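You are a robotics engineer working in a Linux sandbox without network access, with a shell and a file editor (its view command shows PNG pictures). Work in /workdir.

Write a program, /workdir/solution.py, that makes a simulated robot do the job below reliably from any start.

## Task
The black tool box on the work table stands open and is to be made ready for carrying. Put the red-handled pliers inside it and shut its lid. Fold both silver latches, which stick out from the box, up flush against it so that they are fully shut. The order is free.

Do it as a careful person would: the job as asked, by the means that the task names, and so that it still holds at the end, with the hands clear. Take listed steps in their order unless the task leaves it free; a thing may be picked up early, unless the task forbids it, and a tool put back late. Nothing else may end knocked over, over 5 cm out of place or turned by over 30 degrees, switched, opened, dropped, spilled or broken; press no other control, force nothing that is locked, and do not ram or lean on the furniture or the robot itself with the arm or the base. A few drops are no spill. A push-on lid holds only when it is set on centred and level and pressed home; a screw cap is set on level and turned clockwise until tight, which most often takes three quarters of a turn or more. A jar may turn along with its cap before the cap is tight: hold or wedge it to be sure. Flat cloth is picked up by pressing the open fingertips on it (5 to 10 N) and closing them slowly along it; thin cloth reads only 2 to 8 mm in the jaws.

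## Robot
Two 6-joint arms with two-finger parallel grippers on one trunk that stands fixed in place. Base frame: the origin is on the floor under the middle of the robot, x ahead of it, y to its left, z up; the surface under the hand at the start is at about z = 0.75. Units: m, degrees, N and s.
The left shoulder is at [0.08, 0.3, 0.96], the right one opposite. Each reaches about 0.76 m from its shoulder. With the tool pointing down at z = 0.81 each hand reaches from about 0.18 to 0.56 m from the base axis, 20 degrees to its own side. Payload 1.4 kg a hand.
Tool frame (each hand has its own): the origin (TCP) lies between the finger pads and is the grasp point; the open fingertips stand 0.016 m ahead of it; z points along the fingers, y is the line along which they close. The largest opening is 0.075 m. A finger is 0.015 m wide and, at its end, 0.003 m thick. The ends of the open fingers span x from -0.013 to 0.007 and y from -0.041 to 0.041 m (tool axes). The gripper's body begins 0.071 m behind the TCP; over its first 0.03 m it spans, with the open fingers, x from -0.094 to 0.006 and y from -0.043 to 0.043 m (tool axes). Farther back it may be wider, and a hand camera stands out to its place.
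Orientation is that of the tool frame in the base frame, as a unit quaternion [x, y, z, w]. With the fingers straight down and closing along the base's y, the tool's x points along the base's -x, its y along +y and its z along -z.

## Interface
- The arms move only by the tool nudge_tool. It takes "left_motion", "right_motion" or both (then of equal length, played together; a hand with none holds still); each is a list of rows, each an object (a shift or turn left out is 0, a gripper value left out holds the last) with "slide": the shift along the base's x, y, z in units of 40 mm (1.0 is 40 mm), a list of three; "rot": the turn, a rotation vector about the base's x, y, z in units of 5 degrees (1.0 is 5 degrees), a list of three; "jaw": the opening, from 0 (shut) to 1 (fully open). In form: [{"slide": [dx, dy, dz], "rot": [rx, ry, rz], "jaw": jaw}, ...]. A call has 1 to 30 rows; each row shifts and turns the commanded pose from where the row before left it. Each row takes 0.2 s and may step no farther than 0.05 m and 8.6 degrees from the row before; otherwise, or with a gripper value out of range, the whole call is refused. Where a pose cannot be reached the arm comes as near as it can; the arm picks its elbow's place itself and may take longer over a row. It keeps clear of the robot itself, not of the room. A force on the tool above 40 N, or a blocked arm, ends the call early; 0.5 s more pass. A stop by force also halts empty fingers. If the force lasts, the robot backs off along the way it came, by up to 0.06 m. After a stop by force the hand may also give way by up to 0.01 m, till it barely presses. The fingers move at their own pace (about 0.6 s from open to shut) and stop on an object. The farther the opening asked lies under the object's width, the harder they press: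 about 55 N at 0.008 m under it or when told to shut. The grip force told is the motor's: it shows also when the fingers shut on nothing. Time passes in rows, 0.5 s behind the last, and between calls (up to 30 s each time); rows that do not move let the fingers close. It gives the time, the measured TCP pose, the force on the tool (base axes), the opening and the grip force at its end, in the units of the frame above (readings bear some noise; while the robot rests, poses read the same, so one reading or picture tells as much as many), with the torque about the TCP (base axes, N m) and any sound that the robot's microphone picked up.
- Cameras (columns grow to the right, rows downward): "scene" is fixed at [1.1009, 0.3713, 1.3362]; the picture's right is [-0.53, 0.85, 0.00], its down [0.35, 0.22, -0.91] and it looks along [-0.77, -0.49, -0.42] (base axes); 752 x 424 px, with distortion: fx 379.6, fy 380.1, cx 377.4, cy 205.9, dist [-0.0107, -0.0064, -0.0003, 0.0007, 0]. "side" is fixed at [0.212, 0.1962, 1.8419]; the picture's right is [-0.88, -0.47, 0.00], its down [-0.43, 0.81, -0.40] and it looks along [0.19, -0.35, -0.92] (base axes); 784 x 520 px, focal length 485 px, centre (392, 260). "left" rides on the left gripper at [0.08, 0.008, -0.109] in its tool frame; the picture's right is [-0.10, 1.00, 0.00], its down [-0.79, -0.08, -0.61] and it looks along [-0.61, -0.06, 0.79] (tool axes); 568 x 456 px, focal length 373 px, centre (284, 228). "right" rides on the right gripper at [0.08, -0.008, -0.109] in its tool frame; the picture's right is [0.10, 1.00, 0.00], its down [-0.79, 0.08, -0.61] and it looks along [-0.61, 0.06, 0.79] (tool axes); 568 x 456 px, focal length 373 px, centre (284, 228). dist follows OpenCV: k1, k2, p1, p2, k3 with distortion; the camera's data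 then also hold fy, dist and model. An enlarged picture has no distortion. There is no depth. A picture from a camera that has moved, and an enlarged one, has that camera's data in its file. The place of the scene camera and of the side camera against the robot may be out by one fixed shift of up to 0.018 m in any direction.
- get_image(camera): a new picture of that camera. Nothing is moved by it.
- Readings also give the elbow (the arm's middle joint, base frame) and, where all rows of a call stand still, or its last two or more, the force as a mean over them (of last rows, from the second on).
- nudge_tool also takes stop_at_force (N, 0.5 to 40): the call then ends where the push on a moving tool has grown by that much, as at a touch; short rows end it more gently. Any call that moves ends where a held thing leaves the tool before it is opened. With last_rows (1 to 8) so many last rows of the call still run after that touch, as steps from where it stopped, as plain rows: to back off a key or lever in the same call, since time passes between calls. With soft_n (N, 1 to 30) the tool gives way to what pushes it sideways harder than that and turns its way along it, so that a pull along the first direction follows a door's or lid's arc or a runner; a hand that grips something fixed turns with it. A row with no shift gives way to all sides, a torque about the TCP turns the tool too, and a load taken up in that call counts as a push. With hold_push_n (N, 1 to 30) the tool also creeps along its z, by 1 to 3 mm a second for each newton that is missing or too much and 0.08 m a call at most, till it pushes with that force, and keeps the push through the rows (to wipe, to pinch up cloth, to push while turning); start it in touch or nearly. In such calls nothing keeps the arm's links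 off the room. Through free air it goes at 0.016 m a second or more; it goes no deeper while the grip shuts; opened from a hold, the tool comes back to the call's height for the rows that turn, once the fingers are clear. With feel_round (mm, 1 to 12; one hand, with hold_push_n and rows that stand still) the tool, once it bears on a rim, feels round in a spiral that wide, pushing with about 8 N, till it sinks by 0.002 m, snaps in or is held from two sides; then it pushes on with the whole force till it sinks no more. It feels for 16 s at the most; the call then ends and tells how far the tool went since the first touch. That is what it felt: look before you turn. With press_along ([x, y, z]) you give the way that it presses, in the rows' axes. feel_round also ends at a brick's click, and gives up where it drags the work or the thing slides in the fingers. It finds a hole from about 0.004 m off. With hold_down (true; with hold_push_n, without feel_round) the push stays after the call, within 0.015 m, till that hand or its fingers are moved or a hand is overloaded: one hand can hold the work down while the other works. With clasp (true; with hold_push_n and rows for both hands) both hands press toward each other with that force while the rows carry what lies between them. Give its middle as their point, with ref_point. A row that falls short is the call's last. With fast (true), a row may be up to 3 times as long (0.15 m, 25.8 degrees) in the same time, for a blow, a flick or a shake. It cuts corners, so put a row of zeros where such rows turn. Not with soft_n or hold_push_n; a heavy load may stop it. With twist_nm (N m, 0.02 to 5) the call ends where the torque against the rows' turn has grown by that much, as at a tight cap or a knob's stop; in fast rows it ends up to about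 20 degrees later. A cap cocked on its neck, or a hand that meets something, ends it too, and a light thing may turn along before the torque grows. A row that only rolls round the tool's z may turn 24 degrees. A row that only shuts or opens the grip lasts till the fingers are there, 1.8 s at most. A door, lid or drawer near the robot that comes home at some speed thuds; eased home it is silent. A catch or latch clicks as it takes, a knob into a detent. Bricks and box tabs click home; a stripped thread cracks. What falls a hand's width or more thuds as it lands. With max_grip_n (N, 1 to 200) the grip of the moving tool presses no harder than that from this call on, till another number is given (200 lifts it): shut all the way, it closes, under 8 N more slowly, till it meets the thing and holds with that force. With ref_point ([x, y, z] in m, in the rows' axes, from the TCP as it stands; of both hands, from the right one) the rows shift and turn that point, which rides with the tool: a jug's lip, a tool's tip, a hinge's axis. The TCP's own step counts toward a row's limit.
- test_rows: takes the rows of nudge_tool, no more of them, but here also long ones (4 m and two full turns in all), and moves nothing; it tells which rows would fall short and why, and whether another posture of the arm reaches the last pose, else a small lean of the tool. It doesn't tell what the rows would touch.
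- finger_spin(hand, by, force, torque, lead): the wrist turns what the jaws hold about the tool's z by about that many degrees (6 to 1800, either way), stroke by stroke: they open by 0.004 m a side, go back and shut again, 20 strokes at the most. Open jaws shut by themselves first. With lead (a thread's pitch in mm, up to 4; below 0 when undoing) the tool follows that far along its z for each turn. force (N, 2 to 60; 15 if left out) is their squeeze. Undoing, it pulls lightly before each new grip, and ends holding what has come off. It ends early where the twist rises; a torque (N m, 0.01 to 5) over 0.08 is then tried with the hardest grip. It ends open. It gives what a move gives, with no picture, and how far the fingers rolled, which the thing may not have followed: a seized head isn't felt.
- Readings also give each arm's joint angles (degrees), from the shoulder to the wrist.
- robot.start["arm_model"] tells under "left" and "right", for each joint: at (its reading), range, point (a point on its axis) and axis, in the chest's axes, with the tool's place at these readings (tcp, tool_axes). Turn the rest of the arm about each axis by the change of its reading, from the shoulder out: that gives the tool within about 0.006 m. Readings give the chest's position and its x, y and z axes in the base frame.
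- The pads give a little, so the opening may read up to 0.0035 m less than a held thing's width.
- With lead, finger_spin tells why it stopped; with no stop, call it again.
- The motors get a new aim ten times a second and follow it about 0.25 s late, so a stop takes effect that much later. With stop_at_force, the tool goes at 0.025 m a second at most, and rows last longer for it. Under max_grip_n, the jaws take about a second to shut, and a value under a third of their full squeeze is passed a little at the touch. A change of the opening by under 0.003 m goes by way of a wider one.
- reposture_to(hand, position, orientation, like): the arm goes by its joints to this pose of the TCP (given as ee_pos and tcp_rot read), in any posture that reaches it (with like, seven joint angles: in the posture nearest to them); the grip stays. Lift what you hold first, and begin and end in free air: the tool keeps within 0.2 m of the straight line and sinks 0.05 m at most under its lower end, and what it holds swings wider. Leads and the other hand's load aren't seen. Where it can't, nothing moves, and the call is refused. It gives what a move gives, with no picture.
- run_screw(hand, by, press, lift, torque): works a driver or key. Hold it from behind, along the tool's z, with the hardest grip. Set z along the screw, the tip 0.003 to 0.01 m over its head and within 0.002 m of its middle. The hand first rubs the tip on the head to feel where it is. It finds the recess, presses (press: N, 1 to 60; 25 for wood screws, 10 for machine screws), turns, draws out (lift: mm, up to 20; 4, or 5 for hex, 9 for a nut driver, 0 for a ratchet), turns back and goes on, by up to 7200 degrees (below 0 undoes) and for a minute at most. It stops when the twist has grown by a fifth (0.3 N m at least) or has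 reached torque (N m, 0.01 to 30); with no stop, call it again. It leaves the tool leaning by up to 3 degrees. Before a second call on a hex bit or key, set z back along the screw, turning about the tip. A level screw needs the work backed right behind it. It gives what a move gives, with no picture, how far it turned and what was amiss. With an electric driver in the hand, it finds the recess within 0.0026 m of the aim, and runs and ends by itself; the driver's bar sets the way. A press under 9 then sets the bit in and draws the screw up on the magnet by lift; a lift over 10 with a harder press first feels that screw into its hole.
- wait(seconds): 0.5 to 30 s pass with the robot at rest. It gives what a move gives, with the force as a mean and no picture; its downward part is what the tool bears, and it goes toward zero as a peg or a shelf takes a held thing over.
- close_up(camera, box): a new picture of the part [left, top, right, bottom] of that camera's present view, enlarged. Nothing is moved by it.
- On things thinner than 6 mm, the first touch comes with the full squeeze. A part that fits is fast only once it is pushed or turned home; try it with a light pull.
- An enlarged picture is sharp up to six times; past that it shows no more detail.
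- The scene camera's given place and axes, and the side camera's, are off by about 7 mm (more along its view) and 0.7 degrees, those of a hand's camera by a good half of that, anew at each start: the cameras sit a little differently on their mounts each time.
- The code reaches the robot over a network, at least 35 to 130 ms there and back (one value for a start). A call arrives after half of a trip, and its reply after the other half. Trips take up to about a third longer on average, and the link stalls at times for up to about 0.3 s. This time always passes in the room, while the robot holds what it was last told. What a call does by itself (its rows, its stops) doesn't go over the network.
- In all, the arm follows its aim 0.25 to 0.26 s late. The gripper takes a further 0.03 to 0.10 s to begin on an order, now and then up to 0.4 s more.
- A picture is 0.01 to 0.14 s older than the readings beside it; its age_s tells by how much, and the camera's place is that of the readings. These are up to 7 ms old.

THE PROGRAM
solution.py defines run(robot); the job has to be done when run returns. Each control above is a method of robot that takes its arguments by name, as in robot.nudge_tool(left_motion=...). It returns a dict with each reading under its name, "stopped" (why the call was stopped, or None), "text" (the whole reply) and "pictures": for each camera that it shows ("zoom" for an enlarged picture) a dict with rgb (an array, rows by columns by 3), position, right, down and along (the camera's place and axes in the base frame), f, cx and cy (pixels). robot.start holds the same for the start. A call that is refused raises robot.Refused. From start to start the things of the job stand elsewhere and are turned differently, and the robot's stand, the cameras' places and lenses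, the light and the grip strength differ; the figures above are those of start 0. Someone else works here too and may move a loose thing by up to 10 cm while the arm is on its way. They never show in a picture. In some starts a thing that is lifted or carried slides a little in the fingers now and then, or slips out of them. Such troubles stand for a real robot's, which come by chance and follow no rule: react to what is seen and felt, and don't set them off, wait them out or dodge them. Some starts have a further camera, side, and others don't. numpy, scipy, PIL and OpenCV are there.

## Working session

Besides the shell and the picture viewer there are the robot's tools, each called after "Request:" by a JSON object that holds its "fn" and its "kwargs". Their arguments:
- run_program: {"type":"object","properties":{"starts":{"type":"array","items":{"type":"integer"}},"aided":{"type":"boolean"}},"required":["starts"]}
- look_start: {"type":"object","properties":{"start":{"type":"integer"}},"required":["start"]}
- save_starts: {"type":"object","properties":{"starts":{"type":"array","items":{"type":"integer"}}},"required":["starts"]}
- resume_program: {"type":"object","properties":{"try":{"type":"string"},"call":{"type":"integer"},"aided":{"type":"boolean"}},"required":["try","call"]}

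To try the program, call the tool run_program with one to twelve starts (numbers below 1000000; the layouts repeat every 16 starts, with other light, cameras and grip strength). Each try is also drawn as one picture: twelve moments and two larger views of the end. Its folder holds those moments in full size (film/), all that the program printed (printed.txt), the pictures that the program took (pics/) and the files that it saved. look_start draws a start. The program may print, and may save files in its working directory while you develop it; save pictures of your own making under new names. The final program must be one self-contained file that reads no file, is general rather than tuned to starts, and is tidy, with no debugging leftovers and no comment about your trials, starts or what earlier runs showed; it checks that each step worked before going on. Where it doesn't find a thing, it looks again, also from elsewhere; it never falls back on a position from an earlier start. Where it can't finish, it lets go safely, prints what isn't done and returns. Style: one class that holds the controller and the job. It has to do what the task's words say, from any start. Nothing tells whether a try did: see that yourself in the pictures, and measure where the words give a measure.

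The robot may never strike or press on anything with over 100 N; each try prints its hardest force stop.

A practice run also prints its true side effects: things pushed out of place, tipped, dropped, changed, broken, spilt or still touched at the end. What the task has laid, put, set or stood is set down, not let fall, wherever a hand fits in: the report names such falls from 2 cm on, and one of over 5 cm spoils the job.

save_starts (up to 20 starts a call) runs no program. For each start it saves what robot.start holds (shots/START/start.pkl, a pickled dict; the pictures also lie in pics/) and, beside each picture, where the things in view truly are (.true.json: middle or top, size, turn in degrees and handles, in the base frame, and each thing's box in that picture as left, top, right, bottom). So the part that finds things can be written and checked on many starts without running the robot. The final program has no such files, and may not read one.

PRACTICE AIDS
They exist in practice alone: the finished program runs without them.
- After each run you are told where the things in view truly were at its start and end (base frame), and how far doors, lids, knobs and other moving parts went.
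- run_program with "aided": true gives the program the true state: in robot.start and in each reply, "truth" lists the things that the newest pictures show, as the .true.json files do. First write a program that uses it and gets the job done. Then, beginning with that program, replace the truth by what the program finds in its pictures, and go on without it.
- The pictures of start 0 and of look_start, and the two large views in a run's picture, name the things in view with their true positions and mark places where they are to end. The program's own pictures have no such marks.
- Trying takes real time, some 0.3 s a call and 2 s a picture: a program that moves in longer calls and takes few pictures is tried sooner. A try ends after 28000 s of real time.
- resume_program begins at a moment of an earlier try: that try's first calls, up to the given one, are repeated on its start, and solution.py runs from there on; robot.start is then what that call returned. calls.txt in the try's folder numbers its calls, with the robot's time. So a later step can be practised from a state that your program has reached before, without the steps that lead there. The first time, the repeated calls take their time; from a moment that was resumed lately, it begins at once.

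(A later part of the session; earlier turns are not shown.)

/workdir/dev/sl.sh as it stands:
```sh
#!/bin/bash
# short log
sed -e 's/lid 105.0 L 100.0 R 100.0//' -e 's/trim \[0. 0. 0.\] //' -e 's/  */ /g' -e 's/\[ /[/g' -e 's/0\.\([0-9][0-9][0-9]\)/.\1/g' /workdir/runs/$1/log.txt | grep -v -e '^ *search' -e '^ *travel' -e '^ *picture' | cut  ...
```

Request:
{"fn": "run_program", "kwargs": {"starts": [102,108,110,111], "aided": true}}

```text
start 102: the program ran to its end; ended at 254 s after 112 calls; force stops 0; side effects: none; picture: runs/015_start102/film.png
truly, at the start (base frame, m): pliers middle [0.473, -0.273, 0.758], turned 111.0 degrees; tool box top [0.591, 0.139, 0.76], turned -90.0 degrees; tool box lid middle [0.767, 0.133, 0.975], turned to 105.0 degrees (shut 0.0, open 105.0); left catch middle [0.462, 0.247, 0.841], turned to 100.0 degrees (shut 0.0, open 100.0); right catch middle [0.463, 0.027, 0.835], turned to 100.0 degrees (shut 0.0, open 100.0); tool box middle [0.59, 0.137, 0.82], turned -90.0 degrees
truly, at the end (base frame, m): pliers middle [0.599, 0.08, 0.767], turned -72.0 degrees; tool box top [0.591, 0.139, 0.76], turned -90.0 degrees; tool box lid middle [0.584, 0.137, 0.921], turned to -0.0 degrees (shut 0.0, open 105.0); left catch middle [0.47, 0.247, 0.872], turned to 0.1 degrees (shut 0.0, open 100.0); right catch middle [0.471, 0.027, 0.869], turned to 0.0 degrees (shut 0.0, open 100.0)
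truly, parts that move: tool box lid turns from 0 (shut) to 105 (open) degrees: 105 at the start, -0 to 105 on the way, -0 at the end; left catch turns from 0 (shut) to 100 (open) degrees: 100 at the start, 0.1 to 100 on the way, 0.1 at the end; right catch turns from 0 (shut) to 100 (open) degrees: 100 at the start, 0 to 100 on the way, 0 at the end
Done: the pliers are in the box, and its lid and both latches are shut.
t 254.2 cpu 72

start 108: the program ran to its end; ended at 262 s after 120 calls; force stops 0; side effects: none; picture: runs/015_start108/film.png
truly, at the start (base frame, m): pliers middle [0.534, -0.234, 0.758], turned 90.0 degrees; tool box top [0.591, 0.139, 0.76], turned -90.0 degrees; tool box lid middle [0.767, 0.133, 0.975], turned to 105.0 degrees (shut 0.0, open 105.0); left catch middle [0.462, 0.247, 0.841], turned to 100.0 degrees (shut 0.0, open 100.0); right catch middle [0.463, 0.027, 0.835], turned to 100.0 degrees (shut 0.0, open 100.0); tool box middle [0.59, 0.137, 0.82], turned -90.0 degrees; cross-head screwdriver middle [0.766, 0.05, 0.764], turned -95.0 degrees
truly, at the end (base frame, m): pliers middle [0.595, 0.114, 0.767], turned 129.0 degrees; tool box top [0.589, 0.139, 0.76], turned -89.0 degrees; tool box lid middle [0.582, 0.136, 0.921], turned to -0.0 degrees (shut 0.0, open 105.0); left catch middle [0.467, 0.246, 0.872], turned to 0.1 degrees (shut 0.0, open 100.0); right catch middle [0.47, 0.026, 0.869], turned to 0.0 degrees (shut 0.0, open 100.0)
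truly, parts that move: tool box lid turns from 0 (shut) to 105 (open) degrees: 105 at the start, -0 to 105 on the way, -0 at the end; left catch turns from 0 (shut) to 100 (open) degrees: 100 at the start, 0.1 to 100 on the way, 0.1 at the end; right catch turns from 0 (shut) to 100 (open) degrees: 100 at the start, 0 to 100 on the way, 0 at the end
Done: the pliers are in the box, and its lid and both latches are shut.
t 261.9 cpu 70

start 110: the program ran to its end; ended at 234 s after 103 calls; force stops 0; side effects: none; picture: runs/015_start110/film.png
truly, at the start (base frame, m): pliers middle [0.27, -0.327, 0.758], turned 12.0 degrees; tool box top [0.587, -0.036, 0.76], turned -135.0 degrees; tool box lid middle [0.707, -0.165, 0.975], turned to 105.0 degrees (shut 0.0, open 105.0); left catch middle [0.572, 0.13, 0.841], turned to 100.0 degrees (shut 0.0, open 100.0); right catch middle [0.417, -0.025, 0.835], turned to 100.0 degrees (shut 0.0, open 100.0); screw middle [0.502, -0.327, 0.821], turned -135.0 degrees; screw middle [0.678, -0.298, 0.769], turned 156.0 degrees; screw middle [0.684, -0.295, 0.766], turned -90.0 degrees; screw middle [0.693, -0.305, 0.766], turned 174.0 degrees; screw middle [0.696, -0.303, 0.771], turned -19.0 degrees; chair seat middle [0.502, -0.598, 0.79], turned -135.0 degrees; screw middle [0.705, -0.312, 0.77], turned -131.0 degrees; washer middle [0.703, -0.286, 0.763], turned -75.0 degrees; screw middle [0.708, -0.287, 0.767], turned 75.0 degrees; tool box middle [0.585, -0.037, 0.82], turned -135.0 degrees; screw middle [0.71, -0.266, 0.766], turned 48.0 degrees
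truly, at the end (base frame, m): pliers middle [0.585, -0.043, 0.767], turned -80.0 degrees; tool box top [0.593, -0.042, 0.76], turned -132.0 degrees; tool box lid middle [0.585, -0.039, 0.921], turned to -0.0 degrees (shut 0.0, open 105.0); left catch middle [0.576, 0.119, 0.872], turned to 0.1 degrees (shut 0.0, open 100.0); right catch middle [0.429, -0.045, 0.868], turned to 0.0 degrees (shut 0.0, open 100.0); screw middle [0.502, -0.327, 0.821], turned -135.0 degrees; chair seat middle [0.502, -0.598, 0.79], turned -135.0 degrees; screw middle [0.587, -0.422, 0.821], turned -135.0 degrees; flat screwdriver middle [0.301, -0.785, 0.764], turned -39.0 degrees; screw middle [0.674, -0.51, 0.821], turned -135.0 degrees
truly, parts that move: tool box lid turns from 0 (shut) to 105 (open) degrees: 105 at the start, -0 to 105 on the way, -0 at the end; left catch turns from 0 (shut) to 100 (open) degrees: 100 at the start, 0.1 to 100 on the way, 0.1 at the end; right catch turns from 0 (shut) to 100 (open) degrees: 100 at the start, 0 to 100 on the way, 0 at the end
Done: the pliers are in the box, and its lid and both latches are shut.
t 234.0 cpu 66

start 111: the program ran to its end; ended at 238 s after 102 calls; force stops 0; side effects: none; picture: runs/015_start111/film.png
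truly, at the start (base frame, m): pliers middle [0.293, -0.112, 0.758], turned -75.0 degrees; tool box top [0.622, -0.001, 0.76], turned -135.0 degrees; tool box lid middle [0.742, -0.13, 0.975], turned to 105.0 degrees (shut 0.0, open 105.0); left catch middle [0.607, 0.166, 0.841], turned to 100.0 degrees (shut 0.0, open 100.0); right catch middle [0.452, 0.01, 0.835], turned to 100.0 degrees (shut 0.0, open 100.0); screw middle [0.537, -0.292, 0.821], turned -135.0 degrees; chair seat middle [0.538, -0.563, 0.79], turned -135.0 degrees; screw middle [0.713, -0.263, 0.769], turned 156.0 degrees; screw middle [0.732, -0.267, 0.771], turned -19.0 degrees; washer middle [0.738, -0.251, 0.763], turned -75.0 degrees; screw middle [0.744, -0.252, 0.767], turned 75.0 degrees; screw middle [0.746, -0.231, 0.766], turned 48.0 degrees; screw middle [0.751, -0.242, 0.766], turned -104.0 degrees; tool box middle [0.621, -0.002, 0.82], turned -135.0 degrees; cross-head screwdriver middle [0.683, -0.188, 0.764], turned -140.0 degrees; screw tray middle [0.771, -0.278, 0.77], turned -135.0 degrees
truly, at the end (base frame, m): pliers middle [0.624, 0.0, 0.767], turned -129.0 degrees; tool box top [0.622, -0.001, 0.76], turned -135.0 degrees; tool box lid middle [0.615, 0.002, 0.921], turned to -0.0 degrees (shut 0.0, open 105.0); left catch middle [0.613, 0.16, 0.872], turned to 0.1 degrees (shut 0.0, open 100.0); right catch middle [0.458, 0.005, 0.869], turned to 0.0 degrees (shut 0.0, open 100.0); chair seat middle [0.538, -0.563, 0.79], turned -135.0 degrees; screw middle [0.537, -0.292, 0.821], turned -135.0 degrees; flat screwdriver middle [0.336, -0.749, 0.764], turned -39.0 degrees; screw middle [0.622, -0.387, 0.821], turned -135.0 degrees
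truly, parts that move: tool box lid turns from 0 (shut) to 105 (open) degrees: 105 at the start, -0 to 105 on the way, -0 at the end; left catch turns from 0 (shut) to 100 (open) degrees: 100 at the start, 0.1 to 100 on the way, 0.1 at the end; right catch turns from 0 (shut) to 100 (open) degrees: 100 at the start, 0 to 100 on the way, 0 at the end; tension knob turns from 0 (shut) to 2160 (open) degrees: 720 at the start, 720 to 720 on the way, 720 at the end
Done: the pliers are in the box, and its lid and both latches are shut.
t 237.8 cpu 74
```

```bash
cd /workdir; for r in 015_start102 015_start108; do dev/sl.sh $r 230 | awk '/shut_lid/{f=1} /fold_latch/{f=0} f' | sed 's/L 100.0 R 100.0//; s/pl \[.*//' | cut -c1-200; echo; done
```

```text
shut_lid []
 aim_at_box ['left']
 sight_box ['left']
 l t129.7 n18 tip [-.122 0.04 .233] err [1. -1. -3.] [0.7 0.3 -0.2] F [8.7, -0.4, 2.7] T [0.07, 0.08, -0.05] w .075 | box [0.59, .137, 0.82] 
 observe left False q 0.83 n [1101. 1039. 0. 80.] ang [0. 105. 100. 97.9] box [0.6 .135 .765] [2.2 -0.2 0.1] [-0.5 -1.7 0.4 -1.9 0.8 -2. ]
 l t133.3 n9 tip [.122 .194 .282] err [-3. -4. 2.] [0.3 0.7 -0.7] F [-13.1, -1.0, -3.4] T [0.04, -0.02, 0.0] w .038 | box [0.59, .137, 0.82] 
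 settle ['left']
 l t134.1 n1 tip [.124 .198 .282] err [-4. -4. 3.] [0.1 0.3 -0.2] trim [3. 3. -1.] F [-4.7, -0.5, -1.0] T [0.03, 0.08, -0.01] w .038 | box [0.59, .137, 0.82] 
 l t134.9 n1 tip [.125 .198 .279] err [-4. -4. 2.] [0. 0.3 -0.1] trim [4. 4. -3.] F [-5.0, 0.2, -0.2] T [0.0, 0.11, -0.04] w .038 | box [0.59, .137, 0.82] 
 l t136.4 n5 tip [.175 0.2 .272] err [-2. -2. 10.] [0.1 -0.8 -0. ] trim [4. 4. -3.] F [-11.2, 0.0, -1.5] T [0.03, -0.06, -0.03] w .038 | box [0.59, .137, 0.82] 
 draw_lid ['left']
 l t139.8 n4 tip [.175 .195 .267] err [-2. -7. 5.] [-0.3 -0.3 -0.4] trim [4. 4. -3.] F [-5.1, -1.8, 0.3] T [0.04, -0.18, 0.18] w .004 | box [0.59, .137, 0.82] 
 l t143.3 n15 tip [0.06 .199 .263] err [2. -3. 4.] [-1.2 -0.5 0.2] trim [4. 4. -3.] F [3.5, -0.5, 1.9] T [-0.17, 0.0, 0.19] w .004 | lid 63.5  box [.589, .138, .819] 
 find_box []
 angle lid 62.5 [3, -51, -110, -111, -103, -102, -121, -138, -143, -170, -169, -149, -135, -131, -127, -121, -109, -99, -74, -48, -32, -31, 43, 125, 275, 278, 146, 50, 12, 36, 104, 8, -168, -215, -188
 observe scene False q 0.83 n [834. 840. 64. 0.] ang [0. 62.8 98.9 100. ] box [.599 0.14 .765] [2.2 -0.4 -0. ] 
shut_lid []
 aim_at_box ['right']
 sight_box ['right']
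 r t154.1 n30 tip [.038 -.291 .199] err [-1. -3. 4.] [-0.4 -0.7 -0.5] F [8.6, -3.5, 1.4] T [-0.04, 0.05, 0.01] w .0698 | lid 63.2  box [.589, .138, .819] 
 observe right False q 0.87 n [995. 1188. 0. 0.] ang [0. 63.3 100. 100. ] box [.597 .136 .765] [2. -0.2 0. ] [-0.3 0.3 -1.7 1. -0.1 -4.3]
 r t157.0 n4 tip [.043 -.233 .297] err [-1. -3. -5.] [-0.2 0.3 -0.4] F [13.8, -0.6, 2.4] T [-0.08, 0.08, -0.05] w .0747 | lid 63.2  box [.589, .138, .819] 
 settle ['right']
 r t157.7 n1 tip [.043 -.231 0.3 ] err [-2. -3. -5.] [-0.1 0.2 -0.2] trim [1. 2. 4.] F [-4.5, 0.5, -2.8] T [0.01, -0.06, -0.01] w .0747 | lid 63.2  box [.589, .138, .819] 
 r t159.3 n5 tip [0.05 -.176 .297] err [-3. -1. 4.] [0.1 -0.1 0.3] trim [1. 2. 4.] F [1.0, -1.6, 0.2] T [0.01, 0.04, 0.08] w .0747 | lid 63.2  box [.589, .138, .819] 
 lower_lid ['right']
 leave_lid ['left']
 l t160.9 n4 tip [.062 .195 .263] err [1. -3. 3.] [-0.5 -0.3 -0. ] trim [4. 4. -3.] F [2.0, -0.4, -0.2] T [-0.06, 0.0, 0.02] w .038 | lid 61.2  box [.589, .138, .819] 
 l t162.6 n6 tip [-.002 .199 .242] err [1. -1. -6.] [-0.4 0.7 -0.2] trim [4. 4. -3.] F [4.7, -1.2, -1.9] T [-0.02, 0.11, 0.06] w .038 | lid 61.1  box [0.59, .138, .819] 
 back_off ['left']
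 l t164.0 n4 tip [-.029 .198 .272] err [2. -2. 1.] [0. -0.4 0.1] F [2.8, -0.5, -2.3] T [0.0, -0.08, -0.01] w .038 | lid 61.0  box [0.59, .138, 0.82] 
 l t170.6 n30 tip [-.309 .328 .215] err [0. -3. -5.] [-0.5 0.4 -0.1] F [1.3, 0.7, -0.9] T [0.04, -0.02, 0.11] w .038 | lid 60.4  box [0.59, .137, 0.82] 
 r t173.6 n12 tip [-0.04 -.181 .206] err [-2. -2. -17.] [-0.5 3.6 -0.3] F [0.2, -0.2, -1.5] T [0.02, -0.05, -0.03] w .075 | lid 19.9  box [.589, .138, .819] 
 r t177.1 n15 tip [-.066 -.181 .155] err [1. -4. -10.] [-0.5 3.2 -1. ] F [0.6, -1.4, 0.0] T [-0.01, -0.01, 0.09] w .075 | lid 1.9  box [.589, .138, .819] 
 r t180.9 n16 tip [-.081 -.234 .162] err [0. 1. -6.] [0.1 1.3 0.2] F [2.9, 0.8, -1.9] T [-0.03, 0.09, -0.03] w .0747 ['heard: thud'] | lid -0.0  box [.589, .138, .819] 
 find_box []
 angle lid 0.0 [456, 352, 178, 66, 13, 25, -21, -60, -105, -142, -215, -223, -234, -239, -236, -240, -241, -230, -221, -229, -234, -232, -171, -137, -146, -147, -148, -112, -134, -136, -137, -74, 17, 
 observe scene False q 0.88 n [671. 849. 57. 40.] ang [0. 0. 97.6 97.6] box [.597 .138 .765] [2. -0.2 -0.3] 
 check_part ['right', 1]
 back_off ['right']
 r t183.8 n4 tip [-.078 -.262 .188] err [1. 2. -4.] [-0. 0.2 -0.2] F [3.6, 1.1, -4.2] T [0.01, -0.04, -0.06] w .0747 | lid -0.0  box [.589, .138, .819] 
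 sight_box ['right']
 r t190.3 n27 tip [-.306 -.273 .289] err [-1. -0. -5.] [-0.3 0.2 0.4] F [2.1, -0.4, -2.3] T [0.06, -0.06, 0.06] w .0747 | lid -0.0  box [.589, .138, .819] 
 observe right False q 0.89 n [948. 1092. 113. 121.] ang [0. 0. 99.7 100. ] box [0.6 .139 .764] [2.1 -0.6 -0.3] [-0.3 1. -2.7 0. -0.5 -3.7]
 angle lid 0.0 [1010, 583, 327, 19, -99, 118, 64, -100, -194, -318, -469, -491, -480, -417, -374, -446, -465, -446, -416, -407, -395, -372, -271, -242, -262, -270, -287, -288, -307, -319, -318, -278, 
shut_lid []

shut_lid []
 aim_at_box ['left']
 sight_box ['left']
 l t138.9 n12 tip [-0.12 .035 .234] err [0. -0. -3.] [0.9 0.3 -0.1] F [3.3, -1.0, 1.6] T [0.12, 0.02, 0.02] w .0749 | box [0.59, .137, 0.82] 
 observe left False q 0.86 n [1126. 976. 0. 80.] ang [0. 105. 100. 97.8] box [.602 .139 .757] [1.6 -0.6 0.1] [0.5 0.6 -0.1 -0.4 0.5 0.2]
 l t142.3 n9 tip [.121 .196 .279] err [-3. -2. 1.] [0.3 0.4 -0.5] F [-8.3, -1.0, -2.6] T [0.05, 0.04, -0.05] w .0378 | box [0.59, .137, 0.82] 
 settle ['left']
 l t143.1 n1 tip [.124 .198 .279] err [-3. -2. 3.] [0.2 0. -0.5] trim [3. 2. -1.] F [-6.1, -0.5, -1.0] T [0.01, 0.04, -0.06] w .0378 | box [0.59, .137, 0.82] 
 l t144.7 n5 tip [.175 .198 .268] err [-1. -2. 7.] [0.4 -0.8 -0.5] trim [3. 2. -1.] F [-5.0, -0.4, -0.3] T [0.04, 0.03, -0.08] w .0378 | box [0.59, .137, 0.82] 
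 draw_lid ['left']
 l t148.0 n4 tip [.176 .202 .265] err [0. 1. 5.] [0.8 -0.4 -0.1] trim [3. 2. -1.] F [1.4, 0.3, 1.9] T [0.13, 0.22, 0.06] w .0039 | box [0.59, .137, 0.82] 
 l t151.6 n15 tip [.061 .204 .279] err [3. 3. 21.] [0.2 -3.8 0.7] trim [3. 2. -1.] F [4.2, 1.2, 1.0] T [-0.03, -0.49, -0.31] w .0039 | lid 67.2  box [.587, .138, .819] 
 find_box []
 angle lid 65.0 [47, 52, -7, -2, -7, -15, -9, -18, -30, -71, -73, -71, -75, -84, -99, -92, -93, -75, -73, -64, -48, 12, 2, 18, 65, 168, 284, 267, 183, 89, 15, -44, -72, -121, -117, -166, -170, -239, -
 observe scene False q 0.85 n [944. 692. 32. 40.] ang [0. 67.1 99.5 97.4] box [.599 .139 .758] [1.4 -0.8 0.6] 
shut_lid []
 aim_at_box ['right']
 sight_box ['right']
 r t162.6 n30 tip [0.06 -.284 .216] err [-2. -4. 1.] [-0.3 0.6 -0.7] F [-10.6, 0.5, -1.4] T [0.01, 0.1, -0.06] w .0659 | lid 67.1  box [.587, .138, .819] 
 observe right False q 0.82 n [645. 1161. 0. 0.] ang [0. 67.5 100. 100. ] box [.594 .137 .757] [1.4 -0.5 0.2] [-1.3 -0.6 1.5 -0.3 -1.8 -1. ]
 r t164.9 n3 tip [.056 -.231 .297] err [0. -3. -6.] [0. 0.4 -0. ] F [3.7, -1.1, 0.0] T [-0.01, 0.01, 0.0] w .0749 | lid 67.1  box [.587, .138, .819] 
 settle ['right']
 r t165.6 n1 tip [.057 -0.23 .301] err [1. -4. -7.] [0.1 0.2 -0. ] trim [-0. 2. 5.] F [-3.1, -0.3, -1.6] T [0.0, -0.07, -0.01] w .0749 | lid 67.1  box [.587, .138, .819] 
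 r t166.4 n1 tip [.056 -.229 .302] err [1. -3. -8.] [0.1 0.5 0. ] trim [-1. 3. 6.] F [1.1, -0.1, -1.3] T [0.05, -0.07, 0.03] w .0749 | lid 67.1  box [.587, .138, .819] 
 r t168.0 n5 tip [.063 -.175 .303] err [-4. -3. 2.] [-0.1 0.3 0.4] trim [-1. 3. 6.] F [-11.3, -2.7, -1.8] T [0.0, 0.02, 0.07] w .0749 | lid 67.1  box [.587, .138, .819] 
 lower_lid ['right']
 leave_lid ['left']
 l t169.6 n4 tip [.066 .201 .267] err [1. 3. 9.] [0.1 -1.1 0.7] trim [3. 2. -1.] F [3.0, 0.9, 0.4] T [-0.03, -0.13, 0.07] w .0378 | lid 65.0  box [.587, .138, .819] 
 l t171.4 n6 tip [.003 0.2 .242] err [1. -1. -5.] [0. 1.2 0.1] trim [3. 2. -1.] F [4.7, -0.6, -1.5] T [-0.02, 0.09, 0.06] w .0378 | lid 65.0  box [.587, .138, .819] 
 back_off ['left']
 l t172.8 n4 tip [-.023 .201 .271] err [2. -0. 0.] [-0. -0.4 0.2] F [4.4, -1.3, -1.6] T [0.01, -0.09, 0.03] w .0378 | lid 65.0  box [.587, .138, .819] 
 l t179.4 n30 tip [-.302 .327 0.23 ] err [2. -2. -3.] [-0.5 0.4 -0.4] F [2.7, -0.1, -1.1] T [0.0, -0.06, -0.03] w .0378 | lid 65.0  box [.587, .138, .819] 
 r t182.3 n12 tip [-.037 -0.18 .211] err [-2. -2. -18.] [-0.8 3.5 0.1] F [7.5, 2.2, -4.3] T [-0.02, 0.07, -0.04] w .0749 | lid 22.0  box [.587, .138, .819] 
 r t185.9 n15 tip [-.069 -0.18 0.16 ] err [-1. -3. -5.] [-0.5 2.2 0.2] F [-2.0, -1.4, 2.7] T [-0.03, 0.13, -0.06] w .0749 | lid 2.1  box [.587, .138, .819] 
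 r t189.7 n16 tip [-.081 -.236 .162] err [0. -1. -6.] [-0.1 1.3 -0.1] F [3.0, 0.4, -3.7] T [0.01, 0.07, -0.09] w .0749 ['heard: thud'] | lid -0.0  box [.587, .138, .819] 
 find_box []
 angle lid 0.0 [315, 284, 152, 87, 28, 10, -27, -25, -32, -139, -154, -167, -180, -188, -195, -187, -180, -178, -178, -182, -179, -156, -155, -152, -151, -164, -158, -167, -172, -164, -106, -89, -14, 
 observe scene False q 0.91 n [447. 594. 15. 0.] ang [0. 0. 97.2 98.8] box [.594 .137 .757] [1.3 -0.6 0.6] 
 check_part ['right', 1]
 back_off ['right']
 r t192.6 n4 tip [-.082 -.264 .189] err [0. -1. -2.] [0.1 0.4 -0.3] F [2.2, 1.6, -3.3] T [-0.02, -0.09, -0.09] w .0749 | lid -0.0  box [.587, .138, .819] 
 sight_box ['right']
 r t199.0 n27 tip [-.305 -.271 .299] err [1. -2. -3.] [0.3 0.3 0.3] F [0.4, -1.1, -3.0] T [0.07, -0.02, 0.08] w .0749 | lid -0.0  box [.587, .138, .819] 
 observe right False q 0.83 n [934. 1098. 113. 121.] ang [0. 0. 99.9 100. ] box [.602 .137 .756] [1.3 -1.3 0.4] [-1.3 0.1 -0.6 -0.5 -1.8 -1. ]
 angle lid 0.0 [851, 468, 169, 3, -65, 152, 122, -82, -28, -213, -287, -436, -430, -362, -285, -293, -360, -382, -393, -366, -358, -325, -310, -301, -304, -309, -303, -311, -319, -318, -266, -270, -17
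shut_lid []
```

View /workdir/runs/015_start102/film.png

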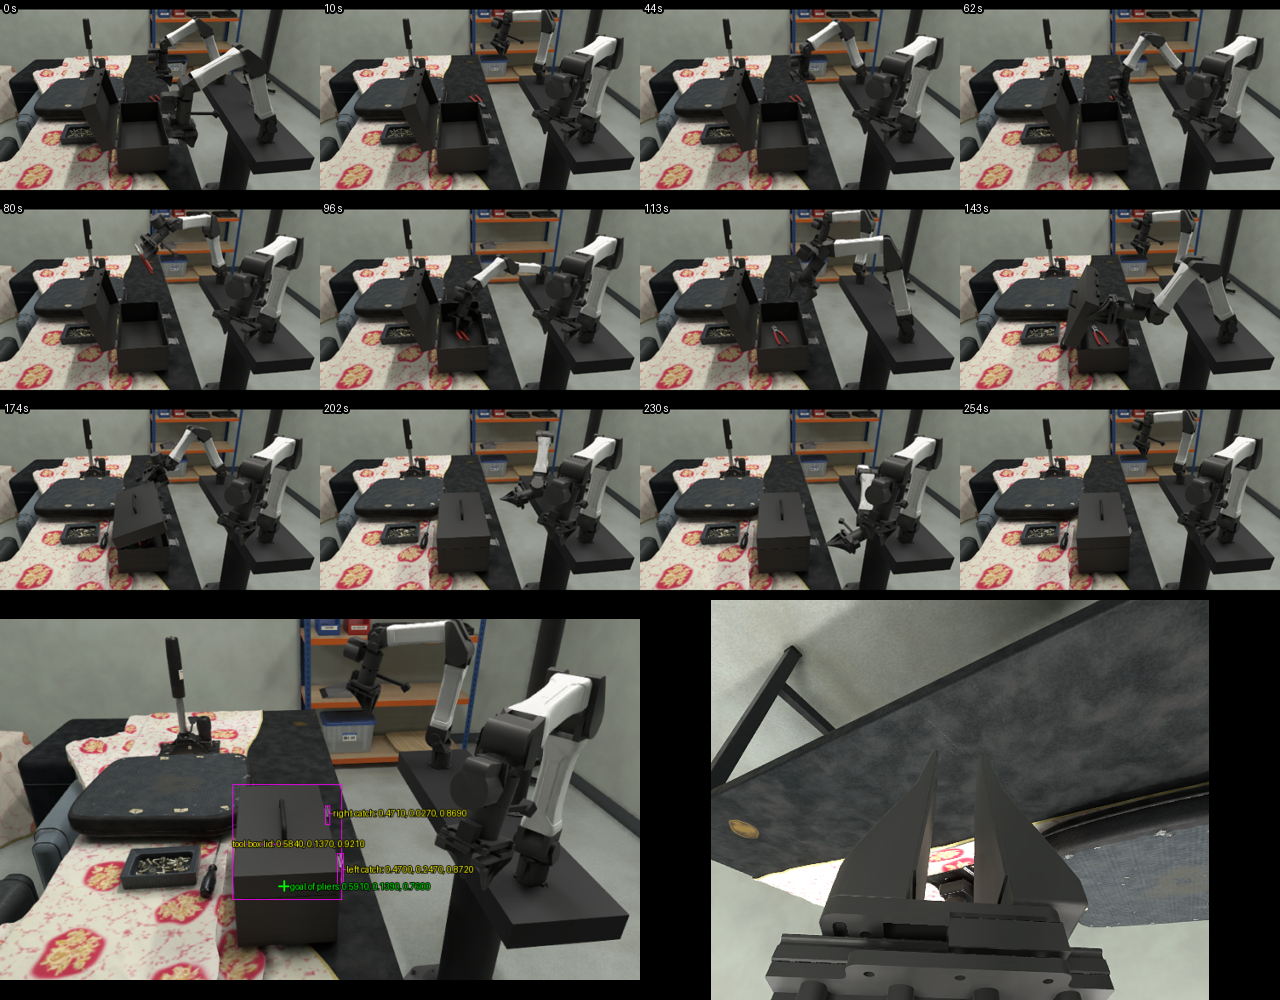

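```bash
cd /workdir && for r in runs/01[0-5]*; do [ -f $r/log.txt ] && echo "$r thud $(grep -c thud $r/log.txt) click $(grep -c click $r/log.txt) retries $(grep -c Trying $r/printed.txt) maxF $(grep -o 'F \[[^]]*\]' $r/log.txt | tr -d 'F[],' | awk '{m=sqrt($1*$1+$2*$2+$3*$3); if(m>M)M=m} END{printf "%.0f", M}')"; done; dev/sl.sh 015_start110 230 | awk '/shut_lid/{f=1} f' | sed 's/pl \[.*//' | cut -c1-200
```

```text
runs/010_start0 thud 1 click 2 retries 0 maxF 15
runs/010_start2 thud 1 click 2 retries 0 maxF 17
runs/011_start1 thud 1 click 2 retries 1 maxF 17
runs/011_start4 thud 1 click 2 retries 0 maxF 17
runs/011_start6 thud 1 click 2 retries 1 maxF 15
runs/011_start7 thud 1 click 2 retries 0 maxF 18
runs/012_start12 thud 1 click 2 retries 0 maxF 16
runs/012_start3 thud 1 click 2 retries 0 maxF 17
runs/012_start5 thud 1 click 2 retries 0 maxF 14
runs/012_start8 thud 0 click 0 retries 8 maxF 14
runs/013_start102 thud 1 click 2 retries 2 maxF 14
runs/013_start104 thud 1 click 2 retries 0 maxF 19
runs/013_start105 thud 0 click 0 retries 9 maxF 38
runs/013_start106 thud 1 click 2 retries 0 maxF 18
runs/013_start107 thud 0 click 2 retries 0 maxF 14
runs/013_start109 thud 0 click 2 retries 0 maxF 16
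runs/014_start102 thud 1 click 0 retries 19 maxF 17
runs/014_start105 thud 1 click 2 retries 2 maxF 24
runs/015_start102 thud 1 click 2 retries 0 maxF 15
runs/015_start108 thud 1 click 2 retries 0 maxF 14
runs/015_start110 thud 1 click 2 retries 0 maxF 14
runs/015_start111 thud 1 click 2 retries 0 maxF 18
shut_lid []
 aim_at_box ['right']
 sight_box ['right']
 r t130.6 n25 tip [.052 -.241 .227] err [2. 1. 3.] [-0.4 -0.5 0.1] F [0.2, 1.9, 1.6] T [-0.03, 0.04, -0.09] w .0686 | box [.586, -.038, 0.82] 
 observe right False q 0.67 n [467. 1367. 0. 0.] ang [0. 105. 100. 100.] box [.579 -.034 .762] [1.7 0.3 -44.5] [1.1 -0.7 0.4 -0.8 0.3 0.3]
 r t134.8 n12 tip [.182 -.235 .288] err [-1. -1. -1.] [0.1 0.6 -0.5] F [-2.3, 1.3, -1.9] T [0.01, -0.03, -0.05] w .075 | box [.586, -.038, 0.82] 
 settle ['right']
 r t136.4 n5 tip [0.18 -0.18 .292] err [-3. -0. 3.] [0.1 -0.2 0.2] F [-3.6, 0.9, -0.2] T [0.04, -0.05, 0.05] w .075 | box [.586, -.038, 0.82] 
 lower_lid ['right']
 r t140.7 n18 tip [.016 -.181 .273] err [5. -16. 15.] [-0.3 -2.4 -3.7] F [-5.1, -5.8, 5.1] T [0.26, -0.31, -0.04] w .075 | lid 54.2 L 100.0 R 100.0 box [.586, -.035, .819] 
 r t145.8 n23 tip [-.047 -.159 .213] err [14. 4. 55.] [6.1 -9.7 -2.2] F [-5.9, -3.7, 12.2] T [0.01, 0.88, 0.37] w .0739 ['heard: thud'] | lid -0.0 L 100.0 R 100.0 box [.591, -.042, .819] 
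 r t149.7 n16 tip [-.085 -.216 .179] err [2. 2. 2.] [0.3 -0.2 0.2] F [2.4, 2.0, -1.6] T [0.05, -0.03, 0.09] w .075 | lid -0.0 L 100.0 R 100.0 box [.591, -.042, .819] 
 find_box []
 angle lid 0.0 [410, 276, 134, 48, -20, -42, -41, -93, -113, -135, -153, -180, -180, -195, -183, -161, -145, -143, -163, -180, -181, -148, -143, -167, -201, -266, -289, -142, -119, -183, -217, -246, -
 observe scene False q 0.95 n [559. 947. 71. 54.] ang [0. 0. 100. 100.] box [.585 -.034 .762] [1.6 0.3 -42.1] 
 check_part ['right', 1]
 back_off ['right']
 sight_box ['right']
 r t157.7 n24 tip [-.068 -.291 .257] err [-1. -1. -0.] [-0.6 -0.3 0.3] F [-2.8, 0.0, -2.2] T [-0.1, -0.08, 0.03] w .075 | lid -0.0 L 100.0 R 100.0 box [.591, -.042, .819] 
 observe right False q 0.87 n [691. 846. 96. 154.] ang [0. 0. 100. 99.6] box [.584 -.035 .763] [1.5 0.2 -42.1] [0.2 -0.8 1.2 -0.7 -1.1 0.3]
 angle lid 0.0 [1037, 777, 444, 216, 41, -102, -172, -201, -225, -277, -266, -257, -233, -221, -273, -258, -232, -236, -341, -308, -299, -268, -275, -367, -328, -330, -382, -201, -169, -242, -248, -25
shut_lid []
fold_latch [3]
 aim_at_box ['right']
 sight_box ['right']
 r t168.7 n23 tip [-.203 -.126 0.18 ] err [-0. -0. 2.] [0.7 0.7 -0.2] F [0.3, -5.3, 0.2] T [0.08, 0.11, -0.02] w .075 | lid -0.0 L 100.0 R 100.0 box [.591, -.042, .819] 
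 observe right False q 0.66 n [386. 730. 67. 184.] ang [0. 0. 100. 98.9] box [.583 -.038 .765] [1.5 -0. -42.2] [0.2 -1.8 1. -0.3 -0.9 -0.1]
 r t171.1 n3 tip [-.201 -.111 .165] err [-2. -0. 5.] [0.1 -0.8 0.2] F [-0.6, -1.5, 0.2] T [-0.01, -0.04, -0.03] w 0.0 | lid -0.0 L 100.0 R 100.0 box [.591, -.042, .819] 
 r t172.9 n6 tip [-.192 -.108 .057] err [-0. 3. 7.] [1. -0.8 0.2] F [-0.8, -0.6, 2.0] T [0.02, -0.01, -0.01] w 0.0 | lid -0.0 L 100.0 R 100.0 box [.591, -.042, .819] 
 settle ['right']
 r t173.7 n1 tip [-.191 -.109 .051] err [-1. 3. 7.] [1. -0.8 0.2] trim [0. -2. -5.] F [-1.2, 0.2, 1.9] T [-0.02, -0.01, -0.01] w 0.0 | lid -0.0 L 100.0 R 100.0 box [.591, -.042, .819] 
 r t177.9 n18 tip [-.138 -.111 .114] err [-2. 2. -6.] [0.2 0.4 0.1] trim [0. -2. -5.] F [1.1, 4.2, -2.7] T [0.08, -0.02, 0.0] w 0.0 | lid -0.0 L 100.0 R 34.9 box [.591, -.042, .819] 
 settle ['right']
 r t178.7 n1 tip [-.137 -.113 .122] err [-3. 0. -8.] [-0.3 0.6 0.2] trim [1. -2. 4.] F [0.4, 0.6, -2.6] T [0.05, 0.0, 0.03] w 0.0 | lid -0.0 L 100.0 R 28.1 box [.591, -.042, .819] 
 r t179.5 n1 tip [-.137 -.111 .124] err [-4. -0. -8.] [-0.6 0.7 0.2] trim [3. -1. 7.] F [-0.5, 0.5, -2.4] T [0.09, -0.04, -0.01] w 0.0 | lid -0.0 L 100.0 R 26.8 box [.591, -.042, .819] 
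 r t180.3 n1 tip [-.133 -.108 .128] err [-2. 2. -4.] [-0.2 0.4 0.1] trim [3. -1. 7.] F [-0.5, 4.4, -1.5] T [0.02, 0.01, -0.01] w 0.0 | lid -0.0 L 100.0 R 20.3 box [.591, -.042, .819] 
 r t181.2 n1 tip [-.128 -.108 .128] err [-2. 2. -3.] [-0.3 0.2 0.2] trim [3. -1. 7.] F [-0.2, 8.8, -2.1] T [0.0, 0.03, -0.03] w 0.0 | lid -0.0 L 100.0 R 14.8 box [.591, -.042, .819] 
 r t182.0 n1 tip [-.124 -.109 .128] err [-2. 1. -3.] [-0.4 0.2 0.2] trim [3. -1. 7.] F [0.6, 6.3, -2.5] T [-0.01, 0.01, 0.0] w 0.0 ['heard: click'] | lid -0.0 L 100.0 R 0.1 box [.591, -.042, .819] 
 r t183.7 n5 tip [-.176 -.108 .168] err [1. -0. 1.] [0.6 0.4 -0.3] trim [3. -1. 7.] F [-0.3, 5.3, -0.3] T [0.01, 0.04, -0.03] w 0.0 | lid -0.0 L 100.0 R 0.1 box [.591, -.042, .819] 
 check_part ['right', 3]
 back_off ['right']
 sight_box ['right']
 r t189.6 n24 tip [-.175 -.169 .219] err [0. -0. -1.] [-0.9 0.1 0.3] F [3.9, 5.4, 3.6] T [-0.13, 0.02, 0.04] w 0.0 | lid -0.0 L 100.0 R 0.1 box [.591, -.042, .819] 
 observe right False q 0.94 n [798. 882. 138. 174.] ang [0. 0. 99.5 0. ] box [.583 -.038 .765] [1.5 -0. -42.2] [0.3 -1.8 1.1 -0.2 -1.1 -0. ]
 angle right latch 0.0 [90, 71, 59, 53, 32, 5, -27, -26, -29, -26, -31, -31, -31, -16, -5, 7, 1, -25, -34, -39, -44, -44, -42, -50, -53, -56, -59, -58, -53, -35, -31, -36, -45, -53, -59, -65, -67, -68
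fold_latch [2]
 aim_at_box ['left']
 r t198.3 n18 tip [.063 -.505 .241] err [-0. -1. -3.] [0.3 0.7 0.2] F [1.0, -0.1, -1.9] T [-0.07, -0.01, -0.05] w 0.0 | lid -0.0 L 100.0 R 0.1 box [.591, -.042, .819] 
 sight_box ['left']
 l t203.4 n21 tip [-.208 .099 0.18 ] err [3. 2. 4.] [0.5 -0.6 0.6] F [0.2, 0.5, 3.5] T [0.05, 0.09, 0.06] w .075 | lid -0.0 L 100.0 R 0.1 box [.591, -.042, .819] 
 observe left False q 0.64 n [344. 597. 179. 0.] ang [0. 0. 98.7 0. ] box [.588 -.039 .762] [1.4 -0.3 -42.4] [-0.8 -0.9 -0.1 1.4 -1.9 0.7]
 l t205.7 n3 tip [-.201 .107 .159] err [-2. -1. -1.] [0.2 0.4 0.1] F [-7.1, -1.5, 3.4] T [0.01, 0.03, 0.11] w 0.0 | lid -0.0 L 100.0 R 0.1 box [.591, -.042, .819] 
 l t207.5 n6 tip [-.191 .109 .052] err [-2. 0. 2.] [0. -0. -0.4] F [-2.2, 0.5, 4.5] T [-0.01, 0.11, -0.02] w 0.0 | lid -0.0 L 100.0 R 0.1 box [.591, -.042, .819] 
 settle ['left']
 l t208.3 n1 tip [-0.19 0.11 .051] err [-2. 0. 2.] [0.1 -0.1 -0.3] trim [1. -0. -1.] F [-2.4, 0.9, 2.6] T [0.01, -0.02, -0.05] w 0.0 | lid -0.0 L 100.0 R 0.1 box [.591, -.042, .819] 
 l t212.5 n18 tip [-.141 0.11 .113] err [-4. 3. -12.] [0.2 1.2 -0. ] trim [1. -0. -1.] F [-0.9, 0.1, -3.1] T [0.06, -0.05, 0.0] w 0.0 | lid -0.0 L 39.8 R 0.1 box [.591, -.042, .819] 
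 settle ['left']
 l t213.5 n2 tip [-.138 0.11 .124] err [-4. 3. -11.] [0.2 1. -0.2] trim [3. -2. 9.] F [-1.5, 0.7, -3.2] T [-0.01, -0.08, -0.04] w 0.0 | lid -0.0 L 28.0 R 0.1 box [.591, -.042, .819] 
 l t214.3 n1 tip [-.133 .111 .128] err [-3. 3. -7.] [0.2 0.6 -0.2] trim [3. -2. 9.] F [-3.1, 1.2, -0.3] T [0.05, -0.06, -0.08] w 0.0 | lid -0.0 L 21.0 R 0.0 box [.591, -.042, .819] 
 l t215.1 n1 tip [-.128 .111 .132] err [-3. 2. -2.] [0.2 -0. -0.2] trim [3. -2. 9.] F [-2.7, 0.8, 0.1] T [0.03, -0.02, -0.06] w 0.0 | lid -0.0 L 13.0 R 0.0 box [.591, -.042, .819] 
 l t215.9 n1 tip [-.123 .111 .137] err [-2. 2. 3.] [0.1 -0.8 -0.3] trim [3. -2. 9.] F [-3.6, 1.1, 1.9] T [0.06, -0.05, -0.05] w 0.0 ['heard: click'] | lid -0.0 L 0.1 R 0.0 box [.591, -.042, .819] 
 l t217.6 n5 tip [-.175 .112 .167] err [2. -0. -3.] [-0.2 0.1 0.1] trim [3. -2. 9.] F [4.9, -0.2, -1.8] T [-0.04, -0.04, 0.05] w 0.0 | lid -0.0 L 0.1 R 0.0 box [.591, -.042, .819] 
 check_part ['left', 2]
 back_off ['left']
 sight_box ['left']
 l t224.3 n28 tip [-.194 -.124 .225] err [-0. 0. 2.] [-0.9 0. 0. ] F [0.5, 0.5, -0.2] T [-0.02, 0.05, -0.01] w 0.0 | lid -0.0 L 0.1 R 0.0 box [.591, -.042, .819] 
 observe left False q 0.81 n [854. 965. 126. 181.] ang [0. 0. 1.7 0. ] box [.588 -.037 .761] [1.4 -0.3 -43.1] [-0.6 -0.6 -0.4 2.5 -1.5 1.3]
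 angle left latch 2.5 [67, 72, 62, 45, 2, -11, -21, -28, -29, -30, -28, -33, -33, -28, -25, -22, -16, -9, -5, -7, -14, -18, -27, -24, -30, -30, -29, -32, -37, -43, -41, -39, -39, -37, -44, -44, -43, -
draw_back []
 l t227.6 n4 tip [-.196 -.126 .224] err [-1. 1. 2.] [-0.9 0.1 0. ] F [-2.2, 3.8, -0.6] T [-0.02, -0.02, -0.01] w .0181 | lid -0.0 L 0.1 R 0.0 box [.591, -.042, .819] 
 back_off ['left']
 l t232.4 n21 tip [-.557 .166 .234] err [2. 2. 0.] [0.4 -0.1 0.2] F [3.1, 0.5, 2.6] T [0.02, -0.05, 0.01] w .0181 | lid -0.0 L 0.1 R 0.0 box [.591, -.042, .819] 
 r t234.0 n4 tip [.074 -.509 .243] err [0. -1. -1.] [-0. 0.3 0.2] F [2.4, -2.3, 1.3] T [-0.02, -0.02, -0.02] w .0181 | lid -0.0 L 0.1 R 0.0 box [.591, -.042, .819] 
 back_off ['right']
```

```bash
cd /workdir && ls runs/015_start110/film; grep -n -A3 'shut_lid' runs/015_start110/log.txt | head -8; for r in 012_start3 013_start106 013_start107 013_start109 015_start111; do echo $r; dev/sl.sh $r 230 | awk '/shut_lid/{f=1} /find_box/{f=0} f' | sed 's/L 100.0 R 100.0//; s/pl \[.*//' | grep ' n[0-9]' | tail -4 | cut -c1-200; done
```

```text
00_0s.png
01_11s.png
02_39s.png
03_60s.png
04_73s.png
05_93s.png
06_106s.png
07_141s.png
08_158s.png
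09_178s.png
10_203s.png
11_234s.png
117:shut_lid []
118-  search (1.85, 'right', [[-26.0, 21.0, 115.0, -50.0, -71.0, 20.0], [53.0, -9.0, 161.0, -36.0, 38.0, -70.0]])
119-  aim_at_box ['right']
120-    sight_box ['right']
--
146:shut_lid []
147-fold_latch [3]
148-  search (1.79, 'right', [[69.0, 52.0, 69.0, 72.0, 72.0, 15.0], [67.0, 48.0, 76.0, 62.0, 72.0, 7.0]])
012_start3
 l t212.1 n18 tip [-.353 -.023 0.23 ] err [-0. -2. -2.] [-0.1 0.5 0.3] F [3.5, -0.5, -0.7] w 0.0 | lid -0.0 L 0.1 R 0.0 box [.592, -.044, .819] 
 l t215.8 n4 tip [-.342 -.023 .226] err [-0. -2. -1.] [-0. 0.4 0.3] F [1.0, 0.6, -1.3] w .018 | lid -0.0 L 0.1 R 0.0 box [.592, -.044, .819] 
 l t218.8 n12 tip [-.544 .183 .231] err [2. -1. -0.] [0.1 -0.5 -0.4] F [-2.4, -2.5, -4.1] w .018 | lid -0.0 L 0.1 R 0.0 box [.592, -.044, .819] 
 r t220.4 n4 tip [0.06 -.509 .236] err [-3. 1. -2.] [-0.3 0.7 -0.1] F [-1.1, 1.6, -2.1] w .018 | lid -0.0 L 0.1 R 0.0 box [.592, -.044, .819] 
013_start106
 l t236.6 n5 tip [-.174 .112 .165] err [2. -1. -2.] [-0.1 0. 0.2] trim [4. -2. 7.] F [4.3, 0.6, -2.8] w 0.0 | lid -0.0 L 0.1 R 0.0 box [.589, .031, .819] 
 l t240.6 n15 tip [-.211 -.159 .277] err [1. -0. -3.] [-0.1 0.8 0.1] F [1.5, -0.1, -1.8] w 0.0 | lid -0.0 L 0.1 R 0.0 box [.589, .031, .819] 
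 l t244.1 n4 tip [-.213 -.156 .276] err [1. -0. -3.] [-0.1 0.6 -0. ] F [0.5, 0.5, -2.5] w .0181 | lid -0.0 L 0.1 R 0.0 box [.589, .031, .819] 
 l t247.7 n15 tip [-.501 .106 .237] err [2. -3. -1.] [-0.5 -0.2 0.1] F [-1.5, -2.3, -2.6] w .0181 | lid -0.0 L 0.1 R 0.0 box [.589, .031, .819] 
013_start107
 l t231.5 n5 tip [-.174 .111 .163] err [3. -1. -4.] [0. 0.2 0.1] trim [3. -2. 8.] F [3.3, 0.5, -2.5] w 0.0 | lid -0.0 L 0.1 R 0.0 box [.557, .062, .819] 
 l t237.3 n24 tip [-0.3 .001 .294] err [0. -0. -4.] [-0.2 0.5 0.2] F [-0.2, 0.0, -3.3] w 0.0 | lid -0.0 L 0.1 R 0.0 box [.557, .062, .819] 
 l t240.8 n4 tip [-.299 .003 .293] err [-0. -0. -4.] [-0.3 0.7 0.2] F [0.3, -0.3, -0.8] w .018 | lid -0.0 L 0.1 R 0.0 box [.557, .062, .819] 
 l t245.0 n18 tip [-.464 0.12 0.24 ] err [0. -2. 2.] [-0. -0.4 -0.7] F [0.6, 0.3, 2.3] w .018 | lid -0.0 L 0.1 R 0.0 box [.557, .062, .819] 
013_start109
 l t215.7 n5 tip [-.174 .112 .164] err [4. -1. -4.] [0.3 0.5 0.2] trim [2. -2. 8.] F [4.6, -0.1, -2.5] w 0.0 | lid -0.0 L 0.1 R 0.0 box [0.59, .029, .819] 
 l t220.2 n18 tip [-.336 -.051 0.28 ] err [0. -0. -4.] [-0.3 0.4 0.3] F [-0.4, 1.2, -3.6] w 0.0 | lid -0.0 L 0.1 R 0.0 box [0.59, .029, .819] 
 l t223.8 n4 tip [-.334 -.047 .277] err [-0. -0. -4.] [-0.1 0.6 0.3] F [-0.5, 0.9, -2.0] w .0181 | lid -0.0 L 0.1 R 0.0 box [0.59, .029, .819] 
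 l t227.9 n18 tip [-.507 .105 .235] err [-0. -3. -1.] [0.1 -0.3 -0.4] F [-1.5, -3.0, -0.6] w .0181 | lid -0.0 L 0.1 R 0.0 box [0.59, .029, .819] 
015_start111
 l t225.5 n5 tip [-.173 .111 .164] err [2. -2. -4.] [-0.3 0.2 0.1] trim [3. -2. 8.] F [4.9, 0.4, -2.2] T [0.0, -0.02, 0.05] w 0.0 | lid -0.0 L 0.1 R 0.0 box [0.62, 0.0, .819] 
 l t230.6 n21 tip [-.323 -.018 .191] err [-1. -0. -4.] [-0.4 1. 0.5] F [3.3, 1.3, -0.2] T [-0.09, -0.02, -0.01] w 0.0 | lid -0.0 L 0.1 R 0.0 box [0.62, 0.0, .819] 
 l t233.6 n4 tip [-.321 -.014 .189] err [-1. -1. -3.] [-0.2 0.8 0.6] F [0.7, -0.2, -0.9] T [-0.05, -0.01, 0.01] w .018 | lid -0.0 L 0.1 R 0.0 box [0.62, 0.0, .819] 
 l t237.8 n18 tip [-.549 .094 .241] err [1. -2. -3.] [-0.3 0.6 -0.6] F [2.8, 0.0, -0.2] T [-0.02, -0.03, -0.02] w .018 | lid -0.0 L 0.1 R 0.0 box [0.62, 0.0, .819] 
```

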